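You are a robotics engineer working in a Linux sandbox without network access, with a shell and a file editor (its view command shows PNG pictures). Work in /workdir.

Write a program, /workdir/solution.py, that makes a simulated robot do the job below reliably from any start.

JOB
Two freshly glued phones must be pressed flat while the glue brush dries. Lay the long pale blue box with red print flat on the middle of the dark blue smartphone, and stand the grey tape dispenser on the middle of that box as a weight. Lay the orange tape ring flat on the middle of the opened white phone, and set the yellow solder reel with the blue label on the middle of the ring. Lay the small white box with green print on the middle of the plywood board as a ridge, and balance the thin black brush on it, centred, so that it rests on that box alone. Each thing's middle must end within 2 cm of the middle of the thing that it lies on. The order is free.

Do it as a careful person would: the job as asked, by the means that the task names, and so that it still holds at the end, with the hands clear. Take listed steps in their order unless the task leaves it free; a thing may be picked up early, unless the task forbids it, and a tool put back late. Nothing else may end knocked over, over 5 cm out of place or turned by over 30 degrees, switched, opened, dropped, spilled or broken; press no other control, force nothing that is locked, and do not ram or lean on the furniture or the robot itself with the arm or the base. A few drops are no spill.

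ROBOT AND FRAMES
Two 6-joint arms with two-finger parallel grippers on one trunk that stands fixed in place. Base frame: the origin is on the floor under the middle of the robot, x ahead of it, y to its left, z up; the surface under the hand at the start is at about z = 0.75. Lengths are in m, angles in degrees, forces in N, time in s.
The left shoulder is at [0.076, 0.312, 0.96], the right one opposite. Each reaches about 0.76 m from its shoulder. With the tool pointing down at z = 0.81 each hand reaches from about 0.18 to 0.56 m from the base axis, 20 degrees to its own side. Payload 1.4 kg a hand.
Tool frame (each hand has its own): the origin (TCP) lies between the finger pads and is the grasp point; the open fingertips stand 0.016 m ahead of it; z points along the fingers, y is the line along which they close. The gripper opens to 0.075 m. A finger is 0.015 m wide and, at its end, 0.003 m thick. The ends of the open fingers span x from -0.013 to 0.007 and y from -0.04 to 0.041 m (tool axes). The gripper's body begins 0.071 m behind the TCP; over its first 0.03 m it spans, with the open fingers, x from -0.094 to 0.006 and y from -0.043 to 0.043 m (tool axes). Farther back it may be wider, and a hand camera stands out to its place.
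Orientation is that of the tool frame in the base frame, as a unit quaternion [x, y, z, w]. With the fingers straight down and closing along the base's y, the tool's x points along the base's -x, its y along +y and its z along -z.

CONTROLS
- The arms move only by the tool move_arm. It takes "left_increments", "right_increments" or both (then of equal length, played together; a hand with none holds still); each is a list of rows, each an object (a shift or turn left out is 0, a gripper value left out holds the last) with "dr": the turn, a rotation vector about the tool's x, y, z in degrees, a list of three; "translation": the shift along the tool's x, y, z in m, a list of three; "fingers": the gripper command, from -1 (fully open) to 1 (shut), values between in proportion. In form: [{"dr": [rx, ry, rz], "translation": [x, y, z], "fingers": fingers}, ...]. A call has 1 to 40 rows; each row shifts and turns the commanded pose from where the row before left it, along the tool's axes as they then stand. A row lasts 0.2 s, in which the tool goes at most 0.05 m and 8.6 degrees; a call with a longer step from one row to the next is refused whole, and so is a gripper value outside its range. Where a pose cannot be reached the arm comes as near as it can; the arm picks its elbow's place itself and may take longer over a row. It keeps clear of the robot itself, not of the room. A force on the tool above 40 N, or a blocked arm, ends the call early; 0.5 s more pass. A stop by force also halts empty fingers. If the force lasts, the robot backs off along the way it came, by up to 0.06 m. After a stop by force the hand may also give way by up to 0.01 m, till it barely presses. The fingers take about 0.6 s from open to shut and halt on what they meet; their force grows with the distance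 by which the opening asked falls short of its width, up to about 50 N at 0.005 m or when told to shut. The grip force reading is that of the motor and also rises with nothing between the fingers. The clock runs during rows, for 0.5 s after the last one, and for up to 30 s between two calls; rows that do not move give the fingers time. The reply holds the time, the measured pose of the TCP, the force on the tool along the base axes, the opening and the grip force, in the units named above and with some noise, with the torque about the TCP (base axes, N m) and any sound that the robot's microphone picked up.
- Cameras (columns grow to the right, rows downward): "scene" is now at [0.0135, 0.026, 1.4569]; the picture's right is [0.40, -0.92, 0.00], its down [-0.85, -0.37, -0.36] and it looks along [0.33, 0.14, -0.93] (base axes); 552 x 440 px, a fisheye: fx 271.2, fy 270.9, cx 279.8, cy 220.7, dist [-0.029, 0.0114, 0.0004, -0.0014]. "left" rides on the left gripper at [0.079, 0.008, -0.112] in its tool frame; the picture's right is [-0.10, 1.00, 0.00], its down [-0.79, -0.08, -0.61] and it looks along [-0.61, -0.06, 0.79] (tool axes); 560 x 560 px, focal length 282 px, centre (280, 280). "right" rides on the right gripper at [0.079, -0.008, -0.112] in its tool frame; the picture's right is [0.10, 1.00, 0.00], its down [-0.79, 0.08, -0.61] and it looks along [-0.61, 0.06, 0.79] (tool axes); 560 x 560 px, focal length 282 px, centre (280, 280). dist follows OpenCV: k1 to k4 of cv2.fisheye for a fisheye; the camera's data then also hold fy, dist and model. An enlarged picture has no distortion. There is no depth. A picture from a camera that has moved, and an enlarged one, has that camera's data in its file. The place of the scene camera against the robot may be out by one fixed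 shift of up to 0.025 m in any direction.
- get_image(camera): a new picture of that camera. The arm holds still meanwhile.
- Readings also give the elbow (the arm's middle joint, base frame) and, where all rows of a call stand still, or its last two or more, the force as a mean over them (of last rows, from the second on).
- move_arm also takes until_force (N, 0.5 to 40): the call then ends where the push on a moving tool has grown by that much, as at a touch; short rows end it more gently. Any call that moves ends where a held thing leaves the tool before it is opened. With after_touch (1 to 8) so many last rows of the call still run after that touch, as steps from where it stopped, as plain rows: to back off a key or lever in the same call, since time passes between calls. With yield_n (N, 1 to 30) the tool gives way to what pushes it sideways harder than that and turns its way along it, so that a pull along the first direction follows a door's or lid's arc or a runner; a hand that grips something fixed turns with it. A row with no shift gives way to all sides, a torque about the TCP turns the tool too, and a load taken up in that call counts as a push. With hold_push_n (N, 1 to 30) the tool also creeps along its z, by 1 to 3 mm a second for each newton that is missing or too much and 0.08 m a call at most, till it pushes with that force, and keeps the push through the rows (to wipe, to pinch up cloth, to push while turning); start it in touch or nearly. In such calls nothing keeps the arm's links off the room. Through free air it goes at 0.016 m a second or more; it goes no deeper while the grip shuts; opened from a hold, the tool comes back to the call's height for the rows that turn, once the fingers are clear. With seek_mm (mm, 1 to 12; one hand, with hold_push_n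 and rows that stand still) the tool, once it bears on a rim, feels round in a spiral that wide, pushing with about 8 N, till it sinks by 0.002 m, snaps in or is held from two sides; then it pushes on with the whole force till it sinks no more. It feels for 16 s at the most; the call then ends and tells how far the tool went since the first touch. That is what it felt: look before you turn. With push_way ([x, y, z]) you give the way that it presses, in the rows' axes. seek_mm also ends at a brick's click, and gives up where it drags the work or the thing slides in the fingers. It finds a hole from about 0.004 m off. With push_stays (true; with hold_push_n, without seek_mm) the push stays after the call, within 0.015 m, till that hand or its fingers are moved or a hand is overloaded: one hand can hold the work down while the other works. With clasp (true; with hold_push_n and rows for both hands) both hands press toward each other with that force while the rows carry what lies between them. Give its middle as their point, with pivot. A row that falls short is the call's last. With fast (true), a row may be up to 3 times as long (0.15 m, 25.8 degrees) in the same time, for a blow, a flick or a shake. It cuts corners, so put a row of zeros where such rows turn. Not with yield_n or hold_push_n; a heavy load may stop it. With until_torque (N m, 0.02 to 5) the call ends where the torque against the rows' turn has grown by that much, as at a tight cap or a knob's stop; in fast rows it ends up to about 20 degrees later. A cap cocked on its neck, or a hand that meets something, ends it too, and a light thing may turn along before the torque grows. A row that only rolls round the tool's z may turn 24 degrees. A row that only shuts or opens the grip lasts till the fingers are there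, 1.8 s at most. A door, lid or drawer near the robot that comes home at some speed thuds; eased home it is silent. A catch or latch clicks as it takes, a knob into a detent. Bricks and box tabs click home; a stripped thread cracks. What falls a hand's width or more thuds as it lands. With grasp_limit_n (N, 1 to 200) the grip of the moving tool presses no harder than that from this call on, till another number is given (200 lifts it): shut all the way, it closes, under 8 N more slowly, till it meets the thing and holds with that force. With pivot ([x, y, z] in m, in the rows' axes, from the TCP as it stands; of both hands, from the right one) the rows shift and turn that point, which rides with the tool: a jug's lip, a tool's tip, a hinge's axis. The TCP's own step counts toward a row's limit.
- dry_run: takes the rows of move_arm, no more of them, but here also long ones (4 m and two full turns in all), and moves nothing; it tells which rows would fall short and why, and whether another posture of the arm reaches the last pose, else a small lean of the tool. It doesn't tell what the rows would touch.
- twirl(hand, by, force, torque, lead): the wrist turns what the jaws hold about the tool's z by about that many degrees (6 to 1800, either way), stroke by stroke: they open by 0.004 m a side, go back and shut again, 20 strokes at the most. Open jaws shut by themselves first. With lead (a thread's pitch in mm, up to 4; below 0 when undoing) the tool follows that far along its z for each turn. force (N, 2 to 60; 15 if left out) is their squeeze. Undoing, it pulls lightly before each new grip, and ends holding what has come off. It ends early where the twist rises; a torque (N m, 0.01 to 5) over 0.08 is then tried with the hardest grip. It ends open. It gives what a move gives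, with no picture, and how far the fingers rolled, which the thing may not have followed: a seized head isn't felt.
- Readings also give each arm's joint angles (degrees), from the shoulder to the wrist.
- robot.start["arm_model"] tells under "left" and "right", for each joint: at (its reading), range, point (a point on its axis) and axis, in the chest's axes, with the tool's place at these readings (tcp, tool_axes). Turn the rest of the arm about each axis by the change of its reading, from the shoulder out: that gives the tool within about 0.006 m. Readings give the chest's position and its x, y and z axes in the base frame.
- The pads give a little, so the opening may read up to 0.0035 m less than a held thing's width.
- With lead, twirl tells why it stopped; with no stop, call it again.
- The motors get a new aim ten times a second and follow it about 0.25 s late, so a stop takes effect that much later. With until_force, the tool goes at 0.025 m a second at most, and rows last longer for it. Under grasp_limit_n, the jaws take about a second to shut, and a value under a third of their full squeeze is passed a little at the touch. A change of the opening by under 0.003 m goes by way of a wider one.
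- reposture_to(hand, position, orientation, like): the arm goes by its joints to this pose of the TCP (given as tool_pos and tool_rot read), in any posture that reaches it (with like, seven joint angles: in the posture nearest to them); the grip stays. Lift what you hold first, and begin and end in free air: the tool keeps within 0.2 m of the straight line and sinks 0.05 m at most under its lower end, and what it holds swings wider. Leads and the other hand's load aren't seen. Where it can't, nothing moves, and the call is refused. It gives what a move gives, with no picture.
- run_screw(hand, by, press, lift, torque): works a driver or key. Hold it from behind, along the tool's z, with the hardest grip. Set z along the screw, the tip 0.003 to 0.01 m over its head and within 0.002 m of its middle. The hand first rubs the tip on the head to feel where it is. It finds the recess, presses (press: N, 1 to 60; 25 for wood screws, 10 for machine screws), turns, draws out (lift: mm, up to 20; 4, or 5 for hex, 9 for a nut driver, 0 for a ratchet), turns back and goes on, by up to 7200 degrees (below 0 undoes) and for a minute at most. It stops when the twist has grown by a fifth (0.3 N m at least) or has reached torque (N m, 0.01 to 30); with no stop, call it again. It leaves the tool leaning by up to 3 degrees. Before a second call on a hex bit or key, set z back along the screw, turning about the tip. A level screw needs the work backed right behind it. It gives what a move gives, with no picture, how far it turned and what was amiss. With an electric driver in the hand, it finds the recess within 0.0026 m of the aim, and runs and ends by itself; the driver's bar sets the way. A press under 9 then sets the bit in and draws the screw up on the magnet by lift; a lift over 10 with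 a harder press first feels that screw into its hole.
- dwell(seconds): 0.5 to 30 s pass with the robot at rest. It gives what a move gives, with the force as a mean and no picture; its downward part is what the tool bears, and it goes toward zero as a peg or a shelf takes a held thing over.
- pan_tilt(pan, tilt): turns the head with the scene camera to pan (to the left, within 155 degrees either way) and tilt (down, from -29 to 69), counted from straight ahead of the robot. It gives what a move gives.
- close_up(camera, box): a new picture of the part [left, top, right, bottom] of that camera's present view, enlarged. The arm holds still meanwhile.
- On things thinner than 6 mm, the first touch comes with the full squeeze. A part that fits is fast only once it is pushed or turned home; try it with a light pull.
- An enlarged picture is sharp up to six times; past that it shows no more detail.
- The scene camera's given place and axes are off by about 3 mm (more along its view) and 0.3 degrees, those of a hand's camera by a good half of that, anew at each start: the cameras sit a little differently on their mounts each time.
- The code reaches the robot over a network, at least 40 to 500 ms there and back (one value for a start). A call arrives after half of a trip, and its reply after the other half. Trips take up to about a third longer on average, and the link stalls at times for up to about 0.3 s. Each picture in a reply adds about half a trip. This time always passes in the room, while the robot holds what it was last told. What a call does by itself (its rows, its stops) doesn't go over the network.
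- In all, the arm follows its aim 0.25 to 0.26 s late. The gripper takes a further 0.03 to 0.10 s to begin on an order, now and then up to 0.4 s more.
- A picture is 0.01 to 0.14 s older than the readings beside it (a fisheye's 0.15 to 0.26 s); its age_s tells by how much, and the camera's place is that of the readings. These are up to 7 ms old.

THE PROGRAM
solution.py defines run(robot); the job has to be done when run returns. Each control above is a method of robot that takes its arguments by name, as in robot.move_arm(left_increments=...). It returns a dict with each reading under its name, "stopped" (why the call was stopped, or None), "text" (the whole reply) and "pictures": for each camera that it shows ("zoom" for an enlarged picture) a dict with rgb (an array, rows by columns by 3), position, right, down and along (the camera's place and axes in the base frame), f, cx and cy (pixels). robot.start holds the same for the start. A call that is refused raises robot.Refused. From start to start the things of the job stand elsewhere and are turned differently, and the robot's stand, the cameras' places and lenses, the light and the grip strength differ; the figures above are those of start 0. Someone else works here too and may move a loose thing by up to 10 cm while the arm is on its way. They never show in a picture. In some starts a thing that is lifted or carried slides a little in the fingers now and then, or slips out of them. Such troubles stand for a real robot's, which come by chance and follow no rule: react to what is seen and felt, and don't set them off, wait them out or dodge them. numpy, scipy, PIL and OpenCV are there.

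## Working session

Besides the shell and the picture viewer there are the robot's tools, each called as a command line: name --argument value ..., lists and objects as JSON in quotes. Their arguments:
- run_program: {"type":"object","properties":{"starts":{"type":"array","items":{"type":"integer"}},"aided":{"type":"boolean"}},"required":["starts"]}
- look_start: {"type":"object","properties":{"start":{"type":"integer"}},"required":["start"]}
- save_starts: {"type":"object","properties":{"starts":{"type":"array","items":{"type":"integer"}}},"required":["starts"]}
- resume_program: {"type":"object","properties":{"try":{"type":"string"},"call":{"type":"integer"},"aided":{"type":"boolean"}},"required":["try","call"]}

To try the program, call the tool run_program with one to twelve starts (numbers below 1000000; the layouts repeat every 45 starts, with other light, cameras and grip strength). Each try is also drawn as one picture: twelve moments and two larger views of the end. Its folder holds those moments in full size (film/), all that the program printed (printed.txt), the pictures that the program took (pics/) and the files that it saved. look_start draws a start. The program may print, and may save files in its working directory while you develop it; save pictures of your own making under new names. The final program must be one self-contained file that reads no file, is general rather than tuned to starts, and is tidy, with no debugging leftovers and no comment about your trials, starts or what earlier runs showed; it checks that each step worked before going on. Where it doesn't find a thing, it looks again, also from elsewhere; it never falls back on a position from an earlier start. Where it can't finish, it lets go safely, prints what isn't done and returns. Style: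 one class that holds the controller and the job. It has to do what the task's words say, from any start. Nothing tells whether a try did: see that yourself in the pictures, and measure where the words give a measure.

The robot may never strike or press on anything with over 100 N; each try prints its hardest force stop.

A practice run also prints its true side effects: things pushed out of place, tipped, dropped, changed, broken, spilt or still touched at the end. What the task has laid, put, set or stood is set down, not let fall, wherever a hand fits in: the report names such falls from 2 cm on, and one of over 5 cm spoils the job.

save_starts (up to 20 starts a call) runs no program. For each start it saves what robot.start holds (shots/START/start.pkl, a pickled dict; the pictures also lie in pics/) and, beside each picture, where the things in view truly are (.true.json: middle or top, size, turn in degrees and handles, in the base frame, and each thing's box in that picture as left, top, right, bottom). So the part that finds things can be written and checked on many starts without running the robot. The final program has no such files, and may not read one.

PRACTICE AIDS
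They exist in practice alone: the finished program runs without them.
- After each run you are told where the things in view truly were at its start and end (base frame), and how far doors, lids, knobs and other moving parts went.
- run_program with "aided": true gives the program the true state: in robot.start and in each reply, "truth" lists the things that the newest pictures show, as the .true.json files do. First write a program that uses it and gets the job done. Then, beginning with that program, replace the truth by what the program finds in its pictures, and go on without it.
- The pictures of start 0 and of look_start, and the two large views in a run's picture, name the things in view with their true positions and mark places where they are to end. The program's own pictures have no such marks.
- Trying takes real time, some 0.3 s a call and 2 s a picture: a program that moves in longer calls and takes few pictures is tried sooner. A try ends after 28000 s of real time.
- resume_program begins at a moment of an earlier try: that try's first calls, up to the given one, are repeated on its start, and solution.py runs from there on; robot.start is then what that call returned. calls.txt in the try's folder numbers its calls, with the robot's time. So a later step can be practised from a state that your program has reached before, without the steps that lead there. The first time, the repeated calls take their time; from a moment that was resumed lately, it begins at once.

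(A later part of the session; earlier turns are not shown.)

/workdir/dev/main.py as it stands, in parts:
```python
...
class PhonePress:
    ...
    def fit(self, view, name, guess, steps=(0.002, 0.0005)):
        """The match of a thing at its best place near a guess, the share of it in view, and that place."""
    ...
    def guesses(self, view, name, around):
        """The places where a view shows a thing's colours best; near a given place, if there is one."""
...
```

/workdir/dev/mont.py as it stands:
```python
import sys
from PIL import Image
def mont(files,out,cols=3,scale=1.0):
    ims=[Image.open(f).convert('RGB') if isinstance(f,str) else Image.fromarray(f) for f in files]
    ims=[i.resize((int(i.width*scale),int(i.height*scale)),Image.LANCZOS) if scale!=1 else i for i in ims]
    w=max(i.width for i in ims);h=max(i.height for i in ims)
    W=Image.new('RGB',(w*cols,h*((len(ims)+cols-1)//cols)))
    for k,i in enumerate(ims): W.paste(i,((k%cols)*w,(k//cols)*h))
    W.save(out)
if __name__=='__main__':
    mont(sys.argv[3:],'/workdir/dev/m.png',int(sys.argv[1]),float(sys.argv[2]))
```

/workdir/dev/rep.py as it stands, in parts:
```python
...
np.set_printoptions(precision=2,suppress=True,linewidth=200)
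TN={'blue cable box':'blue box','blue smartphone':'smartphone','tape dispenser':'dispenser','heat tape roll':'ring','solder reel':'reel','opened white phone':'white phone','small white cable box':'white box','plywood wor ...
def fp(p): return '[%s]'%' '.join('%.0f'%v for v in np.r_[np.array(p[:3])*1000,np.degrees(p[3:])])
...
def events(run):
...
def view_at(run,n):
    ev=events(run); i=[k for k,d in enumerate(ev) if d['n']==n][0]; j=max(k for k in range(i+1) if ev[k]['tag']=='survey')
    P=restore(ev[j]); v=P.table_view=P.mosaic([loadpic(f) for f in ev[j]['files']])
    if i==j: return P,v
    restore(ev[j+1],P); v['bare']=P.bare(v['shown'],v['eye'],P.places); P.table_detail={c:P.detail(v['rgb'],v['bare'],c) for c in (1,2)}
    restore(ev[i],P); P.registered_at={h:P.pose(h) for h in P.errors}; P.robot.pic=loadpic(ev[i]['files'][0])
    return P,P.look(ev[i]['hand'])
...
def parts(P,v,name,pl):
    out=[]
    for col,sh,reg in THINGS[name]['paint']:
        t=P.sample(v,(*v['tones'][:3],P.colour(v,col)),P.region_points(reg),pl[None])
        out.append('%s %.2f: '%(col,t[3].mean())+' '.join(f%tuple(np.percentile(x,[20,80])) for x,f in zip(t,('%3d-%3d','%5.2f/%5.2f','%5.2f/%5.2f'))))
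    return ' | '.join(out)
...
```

View /workdir/dev/m.png

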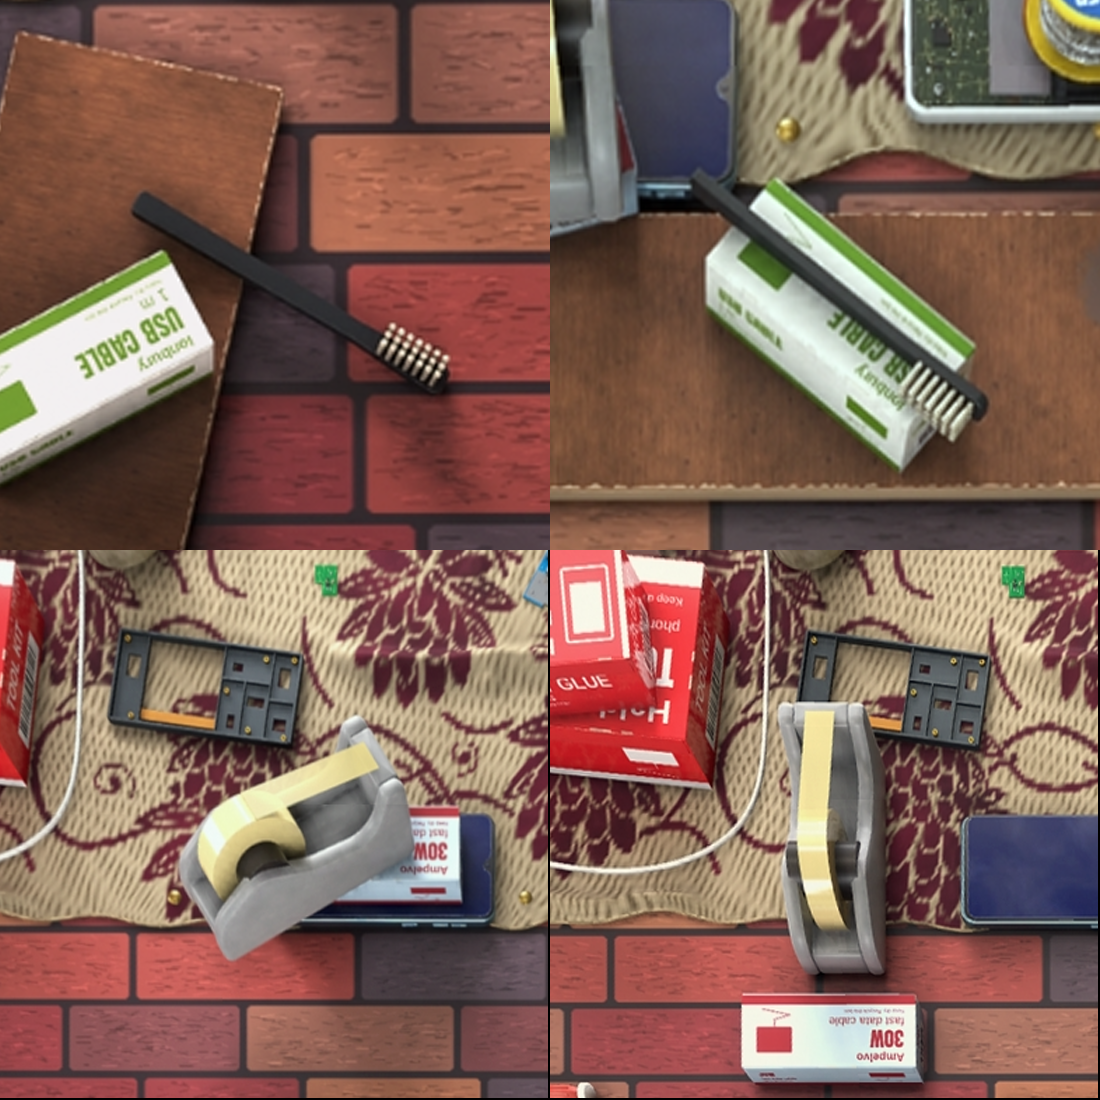

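```bash
cd /workdir/dev && cat > t9.py <<'E'
from rep import *
for run,name in (('021_start184','brush'),('021_start205','brush')):
    d=[d for d in events(run) if d['tag']=='survey'][-1]
    P,v=view_at(run,d['n']); t=d['truth'][name]; P.places.pop(name,None)
    off=P.places['board'][:2]-d['truth']['board']['centre'][:2]
    for z in ((.75,.755,.759) if '184' in run else (.789,)):
        f=P.fit(v,name,np.r_[t['centre'][:2]+off,z,np.radians(t['yaw']+180)]); print(run,z,'%.2f %.2f'%f[:2],fp(f[2]),parts(P,v,name,f[2]))
    print([(fp(g),'%.2f'%P.fit(v,name,g)[0]) for g in list(P.guesses(v,name,None))[:5]])
E
python3 t9.py; cd ..; for f in runs/0{19,20,21}*/dbg.txt; do echo -n "$(echo $f | cut -c15-17): "; grep -h "errs" $f | grep -o "dispenser([^)]*)" | sed 's/dispenser//' | uniq | tr -d '\n'; echo; done
```

```text
021_start184 0.75 1.26 0.64 [344 -43 750 59] black 0.99:  50- 51 -0.00/ 0.00 -0.02/-0.01 | black 1.00:  50- 51 -0.00/ 0.00 -0.02/-0.01 | bristles 0.62:  72-167  0.03/ 0.12  0.03/ 0.06 | not black 1.00:  41- 61  0.07/ 0.17 -0.03/ 0.08 | not black 0.99:  47- 92  0.07/ 0.18 -0.02/ 0.08
021_start184 0.755 1.44 1.00 [342 -41 755 58] black 0.98:  50- 51 -0.00/ 0.00 -0.02/-0.01 | black 1.00:  50- 51 -0.00/ 0.00 -0.02/-0.01 | bristles 0.74:  66-149  0.03/ 0.08  0.04/ 0.07 | not black 1.00:  41- 64  0.07/ 0.17 -0.03/ 0.08 | not black 1.00:  47- 92  0.07/ 0.19 -0.02/ 0.08
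021_start184 0.759 1.44 1.00 [340 -40 759 58] black 0.98:  50- 51 -0.00/ 0.00 -0.02/-0.01 | black 1.00:  50- 51 -0.00/ 0.00 -0.02/-0.01 | bristles 0.74:  64-152  0.03/ 0.08  0.04/ 0.07 | not black 1.00:  41- 64  0.07/ 0.17 -0.03/ 0.08 | not black 1.00:  46- 92  0.07/ 0.19 -0.02/ 0.08
[('[344 -41 750 60]', '1.27'), ('[335 -53 750 60]', '1.26'), ('[353 -29 750 60]', '1.24'), ('[611 355 750 335]', '0.86'), ('[152 484 750 290]', '0.84')]
021_start205 0.789 0.94 1.00 [490 -47 789 51] black 0.69:  65- 75 -0.02/-0.02 -0.00/ 0.01 | black 0.46:  60- 74 -0.02/-0.01 -0.00/ 0.00 | bristles 0.21:  92-217 -0.03/-0.01  0.01/ 0.04 | not black 1.00:  72-196 -0.07/ 0.04  0.01/ 0.12 | not black 0.98:  67-242 -0.03/-0.01  0.00/ 0.05
[('[590 52 855 0]', '1.14'), ('[578 49 855 0]', '1.17'), ('[478 -59 789 45]', '0.90'), ('[146 484 750 285]', '0.73'), ('[740 -188 750 100]', '0.58')]
151: (5 3)(4 2)(5 2)(-0 0)
163: (5 5)(6 5)(5 5)(0 1)
173: (1 1)(1 2)(0 1)(1 1)(3 1)(1 0)
174: (4 3)(2 1)
175: (-1 1)(-0 1)(1 1)
188: (11 4)(11 5)(10 5)(1 0)
151: (2 2)(4 2)(4 1)(4 2)(-1 2)
152: (4 4)(4 3)(1 1)
155: (-1 -1)(-0 -1)(0 -0)
158: (2 -1)(1 -0)(1 1)
160: (1 3)(1 4)(1 3)(2 3)(0 -0)
163: (5 5)(5 6)(1 3)
173: (0 1)(1 1)(2 1)(1 -1)
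180: (1 6)(1 5)(1 6)(2 1)
181: (1 3)(2 3)(1 3)(1 2)(0 2)(0 1)
184: (-2 1)(-2 0)(-2 1)(-2 0)(-1 0)(1 1)
187: (-2 -2)(-0 -2)(0 -2)(-1 -2)(-0 -2)(19 5)
192: (-1 1)(-2 1)(-1 1)(-0 1)(-0 0)(0 1)(-0 0)
205: (-2 1)(-3 2)(-4 2)(-3 2)(-3 1)(11 3)(-1 1)
216: (-10 1)(-9 1)
```

```bash
cd /workdir && wc -l dev/main.py && sed -n 1,380p dev/main.py
```

```text
1090 dev/main.py
"""Weigh down two freshly glued phones and balance the glue brush on a ridge.

The head camera maps the table top from above and finds the things on it by their shape and
colours. The arms' own readings are off by degrees, so each hand learns its true pose by matching
its camera's picture with that map. The things are then carried one by one, and the table is
looked over again after each, until every thing lies on the middle of the one it belongs on.

A thing's place is [x, y, height of its underside, yaw]. A hand's pose is [x, y, z, heading, tilt,
bank]: the fingers close across the heading, lean toward it by the tilt and to its left by the bank.
"""
import itertools

import cv2
import numpy as np
from scipy.optimize import least_squares
from scipy.spatial.transform import Rotation

# What goes on what, in the preferred order.
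JOB = {"ring": "white phone", "reel": "ring", "white box": "board", "brush": "white box",
       "blue box": "smartphone", "dispenser": "blue box"}

# The map shows the table's plane at 1 mm a pixel, with x upward and y to the left.
TABLE = 0.75
MAP_CORNER = np.array([0.92, 0.64])
MAP_SHAPE = (800, 1260)
PIXEL = 0.001
TILES_X, TILES_Y = ((0.22, 0.5), (0.5, 0.86)), ((-0.19, 0.19), (-0.52, -0.19), (0.19, 0.56))
MEAN_COLOUR = np.array([138, 100, 90], np.float32)
# Matching a hand's picture with the map: coarseness, half a patch and its reach in pixels, tolerance.
STAGES = ((2, 12, 26, 0.002), (1, 16, 14, 0.001), (1, 14, 4, 0.0006))

# Ranges of brightness, of (R - G) / (R + G + B), of (G - B) / (R + G + B) and, if it matters, of grain.
COLOURS = {
    "white": ((135, 999), (-0.06, 0.04), (-0.06, 0.045)),
    "pale": ((95, 999), (-0.06, 0.055), (-0.06, 0.085)),
    "grey": ((45, 235), (-0.04, 0.055), (-0.04, 0.035)),
    "black": ((24, 108), (-0.035, 0.04), (-0.035, 0.022), (-1, 0.13)),
    "bristles": ((45, 999), (-0.015, 0.07), (0.012, 0.1), (0.18, 9)),
    "red": ((0, 190), (0.17, 1), (-0.09, 0.06)),
    "green": ((50, 215), (-1, -0.02), (0.085, 1)),
    "navy": ((15, 150), (-0.15, 0.03), (-1, -0.04)),
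    "blue": ((55, 235), (-1, -0.015), (-1, -0.035)),
    "yellow": ((45, 230), (-0.02, 0.15), (0.11, 1)),
    "orange": ((30, 210), (0.17, 0.5), (0.125, 1)),
    "amber": ((70, 235), (0.055, 0.5), (0.055, 1)),
    "cream": ((135, 999), (-0.05, 0.075), (0.02, 0.17)),
    "brown": ((55, 140), (0.12, 0.23), (0.05, 0.12)),
}

# Sizes in mm, in the thing's own axes (x along it, z up from its underside).
# paint: (colour, share of the region that shows it, region); a region is a block
#   (x0, x1, y0, y1, z0, z1) or a band round the axis (r0, r1, z0, z1).
# lines: further sharp edges, as (x, y, z) corners; circles: the like, as (r, z).
# walls: the height of its upright sides, where that is not its whole height.
THINGS = {
    "dispenser": dict(
        size=(150, 58, 72), walls=0,
        paint=[("cream", 0.7, (-48, -12, -6, 6, 67, 71)), ("cream", 0.85, (10, 60, -6, 6, 58, 63)),
               ("grey", 0.8, (68, 73, 13, 25, 52, 53)), ("grey", 0.8, (68, 73, -25, -13, 52, 53)),
               ("grey", 0.55, (-70, 60, -26, 26, 5, 25))],
        lines=[[(-72, 27 * s, 24), (-60, 27 * s, 42), (-35, 27 * s, 52), (20, 27 * s, 33), (40, 27 * s, 34),
                (56, 27 * s, 53), (74, 27 * s, 53)] for s in (-1, 1)]
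        + [[(-53, 9.5 * s, 62), (-40, 9.5 * s, 70), (-24, 9.5 * s, 72), (70, 9.5 * s, 55)] for s in (-1, 1)]
        + [[(75, -25, 53), (75, 25, 53)]]),
    "reel": dict(
        size=(52, 52, 26), round=True, circles=[(23, 26)],
        paint=[("blue", 0.65, (8, 21, 26, 26)), ("yellow", 0.7, (24, 25, 26, 26)),
               ("white", 0.75, (-16, -8, -12, 12, 26, 26))]),
    "blue box": dict(
        size=(120, 50, 24), lines=[[(-58, -18, 24), (58, -18, 24)]],
        paint=[("white", 0.75, (-57, -2, -14, 23, 24, 24)), ("white", 0.95, (2, 22, -14, 23, 24, 24)),
               ("red", 0.9, (29, 46, 0, 12, 24, 24)), ("red", 0.6, (-50, -31, 1, 10, 24, 24))]),
    "white box": dict(
        size=(100, 40, 30), lines=[[(-48, -15, 30), (48, -15, 30)]],
        paint=[("white", 0.7, (-47, -2, -12, 18, 30, 30)), ("white", 0.95, (2, 18, -12, 18, 30, 30)),
               ("green", 0.9, (24, 38, 0, 9, 30, 30)), ("green", 0.7, (-45, 45, -19, -16, 30, 30))]),
    "smartphone": dict(
        size=(158, 76, 9), walls=7,
        paint=[("navy", 0.9, (-73, 0, -32, 32, 9, 9)), ("navy", 0.9, (0, 73, -32, 32, 9, 9))]),
    "white phone": dict(
        size=(142, 72, 7),
        paint=[("grey", 0.85, (-56, 0, -20, 20, 6, 6)), ("grey", 0.85, (18, 36, -20, 20, 6, 6)),
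               ("amber", 0.5, (10, 15, -22, 4, 6, 6)), ("not amber", 0.85, (42, 65, -28, 28, 5, 5)),
               ("pale", 0.8, (-62, 62, 34.5, 35.5, 6, 6)), ("pale", 0.8, (-62, 62, -35.5, -34.5, 6, 6))]),
    "board": dict(
        size=(266, 108, 9),
        paint=[("brown", 0.85, (-126, -30, -48, 48, 9, 9)), ("brown", 0.85, (30, 126, -48, 48, 9, 9))]),
    "ring": dict(
        size=(52, 52, 12), round=True, circles=[(17.5, 12)],
        paint=[("amber", 0.85, (19, 25, 12, 12)), ("orange", 0.35, (26, 26, 2, 9)),
               ("orange", 0.3, (17.5, 17.5, 2, 9))]),
    "brush": dict(
        size=(140, 8.5, 16), walls=4,
        paint=[("black", 0.85, (-22, 20, -1.5, 1.5, 4, 4)), ("black", 0.9, (20, 66, -1.5, 1.5, 4, 4)),
               ("bristles", 0.8, (-65, -38, -3, 3, 13, 16)),
               ("not black", 0.7, (-30, 70, 9, 13, 3, 3)), ("not black", 0.7, (-30, 70, -13, -9, 3, 3))]),
}
# Matches (colours + 1.5 edges) at which a thing is still there, newly found, and beyond doubt.
STILL_THERE, FOUND, CERTAIN = 1.05, 1.3, 1.45

# How things are gripped, in mm, degrees and N. width: what lies between the fingers; tips: heights of
# the fingertips over the underside, best first; shifts: distances from the middle, along the thing;
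# rim: the distance from the middle, across it; tilt, bank: the most; cost: of choosing this grip.
# A ring too far for the usual grip is pinched by its wall; one farther still is first hooked nearer.
USUAL = dict(shifts=(0,), rim=0, squeeze=20, tilt=45, bank=0, weight=0, cost=0)
GRIPS = (
    dict(USUAL, name="ring", width=52, opening=72, tips=(3,)),
    dict(USUAL, name="ring", width=10, opening=28, tips=(0,), rim=20, bank=33, cost=0.6),
    dict(USUAL, name="ring", width=0, opening=0, tips=(9,), rim=9, bank=57, cost=4),
    dict(USUAL, name="reel", width=52, opening=72, tips=(3,), squeeze=25, weight=1),
    dict(USUAL, name="white box", width=40, opening=60, tips=(6, 12), shifts=(0, -18, 18), tilt=40),
    dict(USUAL, name="brush", width=8, opening=30, tips=(0,), shifts=(0, 15, 30), tilt=40),
    dict(USUAL, name="blue box", width=50, opening=70, tips=(5, 11), shifts=(0, -20, 20)),
    dict(USUAL, name="dispenser", width=58, opening=75, tips=(13, 18), squeeze=200, weight=6),
)
# How much it matters that a thing lies along its support.
ALONG = {"brush": 3, "blue box": 0.6, "dispenser": 1}
# The miss, in mm, beyond which a thing is worth placing again.
NEAR = {"ring": 9, "reel": 8, "white box": 9, "brush": 12, "blue box": 9, "dispenser": 13}
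REEL_TAIL = 0.01  # the reel's loose wire end shifts its middle off its axis
BRUSH_SHIFT = 0.008  # toward its handle where it lies across the ridge, since its head is the heavy end

# The arms: where they swivel, and their links from the shoulder to the fingers.
ARM_BASES = {"left": np.array([0.06, 0.3, 0.96]), "right": np.array([0.06, -0.3, 0.96])}
SHOULDER_OUT, UPPER_ARM, FOREARM, ELBOW_OFFSET, WRIST_LINK = 0.02, 0.264, 0.2522, np.radians(13.76), 0.074
WRIST_TO_TCP = np.array([0.044, 0, 0.1663])
DOWN = np.diag([-1.0, 1.0, -1.0])
SAG = 0.002  # how far a stretched arm sinks, and draws in, for each newton that it bears
PARKED = {"left": np.array([0.22, 0.48, 1.0, 0.5, 0, 0]), "right": np.array([0.24, -0.36, 1.0, -0.2, 0, 0])}
SEARCH_POSES = ((0.38, 0.9), (0.38, 0.1), (0.38, -0.6), (0.52, -0.45), (0.52, 0.15))  # distance, heading (left arm)
RIGHTMOST = -0.49  # for a wrist; a wall stands at the table's right end

# The gripper in its own axes. A finger's sections, as (z, front x, back x, thickness).
FINGER = ((0.016, 0.007, -0.008, 0.003), (0.0, 0.009, -0.014, 0.008), (-0.02, 0.011, -0.027, 0.015),
          (-0.04, 0.013, -0.041, 0.024), (-0.062, 0.015, -0.056, 0.034))
FINGERTIP = np.array([0.003, 0, 0.016])
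CAMERA, CAMERA_LEAN = np.array([0.079, 0, -0.112]), np.radians(37.5)
WIDEST = 0.075
RAIL_ROW = 372  # a hand's picture shows only the gripper from this row on


class PhonePress:
    """The controller and the job."""

    def __init__(self, robot):
        self.robot = robot
        self.state = robot.start
        self.places = {}
        self.homes = {}
        self.doubted = {name: [] for name in THINGS}
        self.errors = {hand: np.zeros(6) for hand in ARM_BASES}
        self.registered_at = {}
        self.working = None
        self.tried = []
        self.held = None
        self.tile_boxes = []
        self.camera_drop = 0.0
        self.table_view = None
        self.table_detail = {}
        self.tries = dict.fromkeys(JOB, 0)
        self.placings = dict.fromkeys(JOB, 0)
        self.searches = 0

    # ------------------------------------------------------------------ geometry

    @staticmethod
    def turn(yaw):
        return Rotation.from_euler("z", yaw).as_matrix()

    @staticmethod
    def way(heading):
        return np.stack([np.cos(heading), np.sin(heading)], -1)

    @staticmethod
    def wrap(angle):
        return (angle + np.pi) % (2 * np.pi) - np.pi

    @staticmethod
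    def size(name):
        return np.array(THINGS[name]["size"]) / 1000

    def top(self, name):
        return self.places[name][2] + self.size(name)[2]

    def put(self, points, place):
        """Points of a thing's own frame, in the base frame."""
        return points @ self.turn(place[3]).T + place[:3]

    @staticmethod
    def circle(radius, z, count=40):
        angles = np.linspace(0, 2 * np.pi, count + 1)
        return np.c_[radius * np.cos(angles), radius * np.sin(angles), np.full(count + 1, z)]

    def outline(self, name, z):
        """The closed outline of a thing's footprint, at a height of its own frame."""
        a, b = self.size(name)[:2] / 2
        if THINGS[name].get("round"):
            return self.circle(a, z)
        return np.array([(a, b, z), (-a, b, z), (-a, -b, z), (a, -b, z), (a, b, z)])

    def hull(self, name, grown):
        """Points that enclose a thing where it is, with a margin."""
        if THINGS[name].get("walls") == 0:
            upper = np.concatenate(THINGS[name]["lines"]) / 1000 + (0, 0, 0.005)
        else:
            upper = self.outline(name, self.size(name)[2])
        points = np.r_[self.outline(name, 0), upper][:, None] + self.circle(grown, 0, 8)
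        return self.put(points.reshape(-1, 3), self.places[name])

    def covers(self, name, point):
        """Whether a thing's footprint holds the point."""
        outline = self.put(self.outline(name, 0), self.places[name])[:, :2].astype(np.float32)
        return cv2.pointPolygonTest(outline, (float(point[0]), float(point[1])), False) > 0

    def load(self, name):
        """The things that lie over this one, highest first."""
        over = [other for other, place in self.places.items()
                if other != name and place[2] > self.top(name) - 0.002 and self.covers(name, place)]
        return sorted(over, key=self.top, reverse=True)

    def carrier(self, place):
        """The thing on which something in this place lies, or None."""
        return next((name for name in self.places
                     if abs(self.top(name) - place[2]) < 0.002 and self.covers(name, place)), None)

    # ------------------------------------------------------------------ pictures

    @staticmethod
    def camera_axes(picture):
        return np.array([picture["right"], picture["down"], picture["along"]])

    def project(self, picture, points):
        x, y, z = self.camera_axes(picture) @ (np.asarray(points) - picture["position"]).T
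        if "dist" in picture:
            off = np.hypot(x, y) + 1e-9
            angle = np.arctan2(off, z)
            z = off / (angle * np.polyval([*picture["dist"][::-1], 1], angle ** 2))
        return np.c_[picture["cx"] + picture["f"] * x / z, picture["cy"] + picture["f"] * y / z]

    def sights(self, picture, pixels):
        """The unit lines of sight through pixels of a picture without distortion."""
        rays = np.c_[pixels - (picture["cx"], picture["cy"]), np.full(len(pixels), picture["f"])]
        return rays @ self.camera_axes(picture) / np.linalg.norm(rays, axis=1, keepdims=True)

    @staticmethod
    def along_sight(eye, points, z):
        """Where the lines of sight through the points meet a height."""
        return eye + (points - eye) * (eye[2] - z) / np.maximum(eye[2] - points[..., 2:3], 0.002)

    def on_map(self, eye, points):
        """The rows and columns of the map in which points appear from the eye."""
        return (MAP_CORNER - self.along_sight(eye, points, TABLE)[..., :2]) / PIXEL

    @staticmethod
    def fill(image, columns_rows, value):
        cv2.fillConvexPoly(image, cv2.convexHull(np.round(columns_rows).astype(np.int32, order="C")), value)

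    @staticmethod
    def lens(picture):
        return np.array([[picture["f"], 0, picture["cx"] - 0.5], [0, picture["f"], picture["cy"] - 0.5], [0, 0, 1]])

    def flatten(self, picture):
        """A picture laid on the table's plane, and the part of the map that it shows."""
        plane = np.array([[0, -PIXEL, MAP_CORNER[0]], [-PIXEL, 0, MAP_CORNER[1]], [0, 0, TABLE]])
        plane[:, 2] -= picture["position"]
        warp = self.lens(picture) @ self.camera_axes(picture) @ plane
        free = picture.get("free", np.ones(picture["rgb"].shape[:2], np.uint8))
        rgb, shown = (cv2.warpPerspective(image, warp, MAP_SHAPE[::-1], flags=cv2.INTER_LINEAR | cv2.WARP_INVERSE_MAP)
                      for image in (picture["rgb"], free))
        rows, columns = np.ogrid[:MAP_SHAPE[0], :MAP_SHAPE[1]]
        ahead = warp[2, 0] * columns + warp[2, 1] * rows + warp[2, 2] > 0
        return rgb.astype(np.float32), (cv2.erode(shown, np.ones((5, 5), np.uint8)) > 0) & ahead

    def mosaic(self, tiles):
        """The head's enlarged pictures joined into one view, evened out in exposure and colour."""
        tiles = [dict(tile, position=np.subtract(tile["position"], (0, 0, self.camera_drop))) for tile in tiles]
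        rgb, shown = self.flatten(tiles[0])
        for tile in tiles[1:]:
            part, new = self.flatten(tile)
            rgb[new & ~shown] = part[new & ~shown] * rgb[new & shown].mean(0) / part[new & shown].mean(0)
            shown |= new
        rgb *= MEAN_COLOUR / rgb[100:600, 170:1090].mean((0, 1))
        return self.make_view(rgb, shown, tiles[0]["position"])

    @staticmethod
    def make_view(rgb, shown, eye):
        """What the finders work on: colour coordinates, grain and the direction of edges."""
        red, green, blue = cv2.split(rgb)
        total = red + green + blue + 10
        smooth = cv2.GaussianBlur(np.log(rgb + 25), (0, 0), 0.8)
        down, right = (cv2.Sobel(smooth, cv2.CV_32F, *way, scale=1 / 8) for way in ((0, 1), (1, 0)))
        dd, rr, dr = ((a * b) @ np.ones(3, np.float32) for a, b in ((down, down), (right, right), (down, right)))
        scale = np.sqrt(dd + rr + 1e-6) * (np.sqrt(dd + rr) + 0.15)
        level = np.log(total + 35)
        grain = np.sqrt(np.abs(cv2.blur(level ** 2, (4, 4)) - cv2.blur(level, (4, 4)) ** 2))
        return dict(rgb=rgb, shown=shown, eye=eye, edges=((dd - rr) / scale, 2 * dr / scale), colours={},
                    tones=(total / 3, (red - green) / total, (green - blue) / total, grain))

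    def colour(self, view, name):
        """How well each pixel of a view fits a colour, from 0 to 1."""
        if name.startswith("not "):
            return 1 - self.colour(view, name[4:])
        if name not in view["colours"]:
            fits = [np.minimum(tone - low, high - tone) / soft + 0.5
                    for tone, (low, high), soft in zip(view["tones"], COLOURS[name], (24, 0.025, 0.025, 0.08))]
            view["colours"][name] = np.minimum.reduce(fits).clip(0, 1) * view["shown"]
        return view["colours"][name]

    def bare(self, shown, eye, names):
        """The part of what is shown that the named things leave free, seen from the eye."""
        free = shown.astype(np.float32)
        for name in names:
            self.fill(free, self.on_map(eye, self.hull(name, 0.005))[:, ::-1], 0)
        return free

    # ------------------------------------------------------------------ finding things

    @staticmethod
    def region_points(region):
        """Points spread evenly through a region of THINGS."""
        spread = np.random.default_rng(0).random((120, 3))
        if len(region) == 6:
            return (region[::2] + spread * np.subtract(region[1::2], region[::2])) / 1000
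        radius, z = (region[::2] + spread[:, :2] * np.subtract(region[1::2], region[::2])).T
        angle = np.linspace(0, 2 * np.pi, len(spread), endpoint=False)
        return np.c_[radius * np.cos(angle), radius * np.sin(angle), z] / 1000

    def edge_points(self, name, place, eye):
        """Points on those edges of a thing that face the eye, and the edges' directions."""
        thing = THINGS[name]
        lines = [np.array(line) / 1000 for line in thing.get("lines", [])]
        lines += [self.circle(r / 1000, z / 1000) for r, z in thing.get("circles", [])]
        walls = thing.get("walls", thing["size"][2]) / 1000
        if walls:
            lines.append(self.outline(name, walls))
        own_eye = (eye - place[:3]) @ self.turn(place[3])
        foot = self.outline(name, 0)
        lines += [np.array([a, b]) for a, b in zip(foot, foot[1:]) if np.cross(b - a, own_eye - a)[2] < 0]
        points, ways = [], []
        for line in lines:
            for a, b in zip(line, line[1:]):
                count = max(1, round(np.linalg.norm(b - a) / 0.004))
                points += [a + (b - a) * (i + 0.5) / count for i in range(count)]
                ways += [(b - a) / np.linalg.norm(b - a)] * count
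        return np.array(points), np.array(ways)

    def sample(self, view, images, points, places):
        """The images' values at a thing's points (columns), for many places of it (rows)."""
        cos, sin = np.cos(places[:, 3:]), np.sin(places[:, 3:])
        x, y, z = points.T
        spots = np.stack([cos * x - sin * y, sin * x + cos * y, z + 0 * cos], -1) + places[:, None, :3]
        spots = np.ascontiguousarray(self.on_map(view["eye"], spots)[..., ::-1], np.float32)
        return [cv2.remap(image, spots, None, cv2.INTER_LINEAR) for image in images]

    def match(self, view, name, places, free):
        """How well a thing's colours and edges are seen at places near each other, and how much of it."""
        paints = []
        for colour, share, region in THINGS[name]["paint"]:
            fits, seen = self.sample(view, (self.colour(view, colour), free), self.region_points(region), places)
            doubt = 0.1 * seen.shape[1] * (1 - seen.mean(1)) + 1e-6
            paints.append(((fits * seen).sum(1) / share + 0.7 * doubt) / (seen.sum(1) + doubt))
        paints = np.minimum(paints, 1)
        middle = places.mean(0)
        points, ways = self.edge_points(name, middle, view["eye"])
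        start, end = (self.on_map(view["eye"], self.put(p, middle)) for p in (points, points + 0.001 * ways))
        angle = 2 * np.arctan2(*(end - start).T[::-1])
        first, second, seen = self.sample(view, (*view["edges"], free), points, places)
        edges = -((first * np.cos(angle) + second * np.sin(angle)) * seen).sum(1) / (seen.sum(1) + 5)
        return (paints.min(0) + paints.mean(0)) / 2 + 1.5 * edges, seen.mean(1)

    def fit(self, view, name, guess, steps=(0.002, 0.0005)):
        """The match of a thing at its best place near a guess, the share of it in view, and that place."""
        level = guess[2] + max(0.002, self.size(name)[2] - 0.008)
        hiding = [other for other in self.places if other != name and self.top(other) > level]
        free = self.bare(view["shown"], view["eye"], hiding)
        grid = np.mgrid[-4:5, -4:5, 0:1, -3:4].reshape(4, -1).T
        lever = 0.01 if THINGS[name].get("round") else 0.4 * self.size(name)[0]
        for step in steps:
            places = guess + grid * (step, step, 0, step / lever)
            scores, seen = self.match(view, name, places, free)
```

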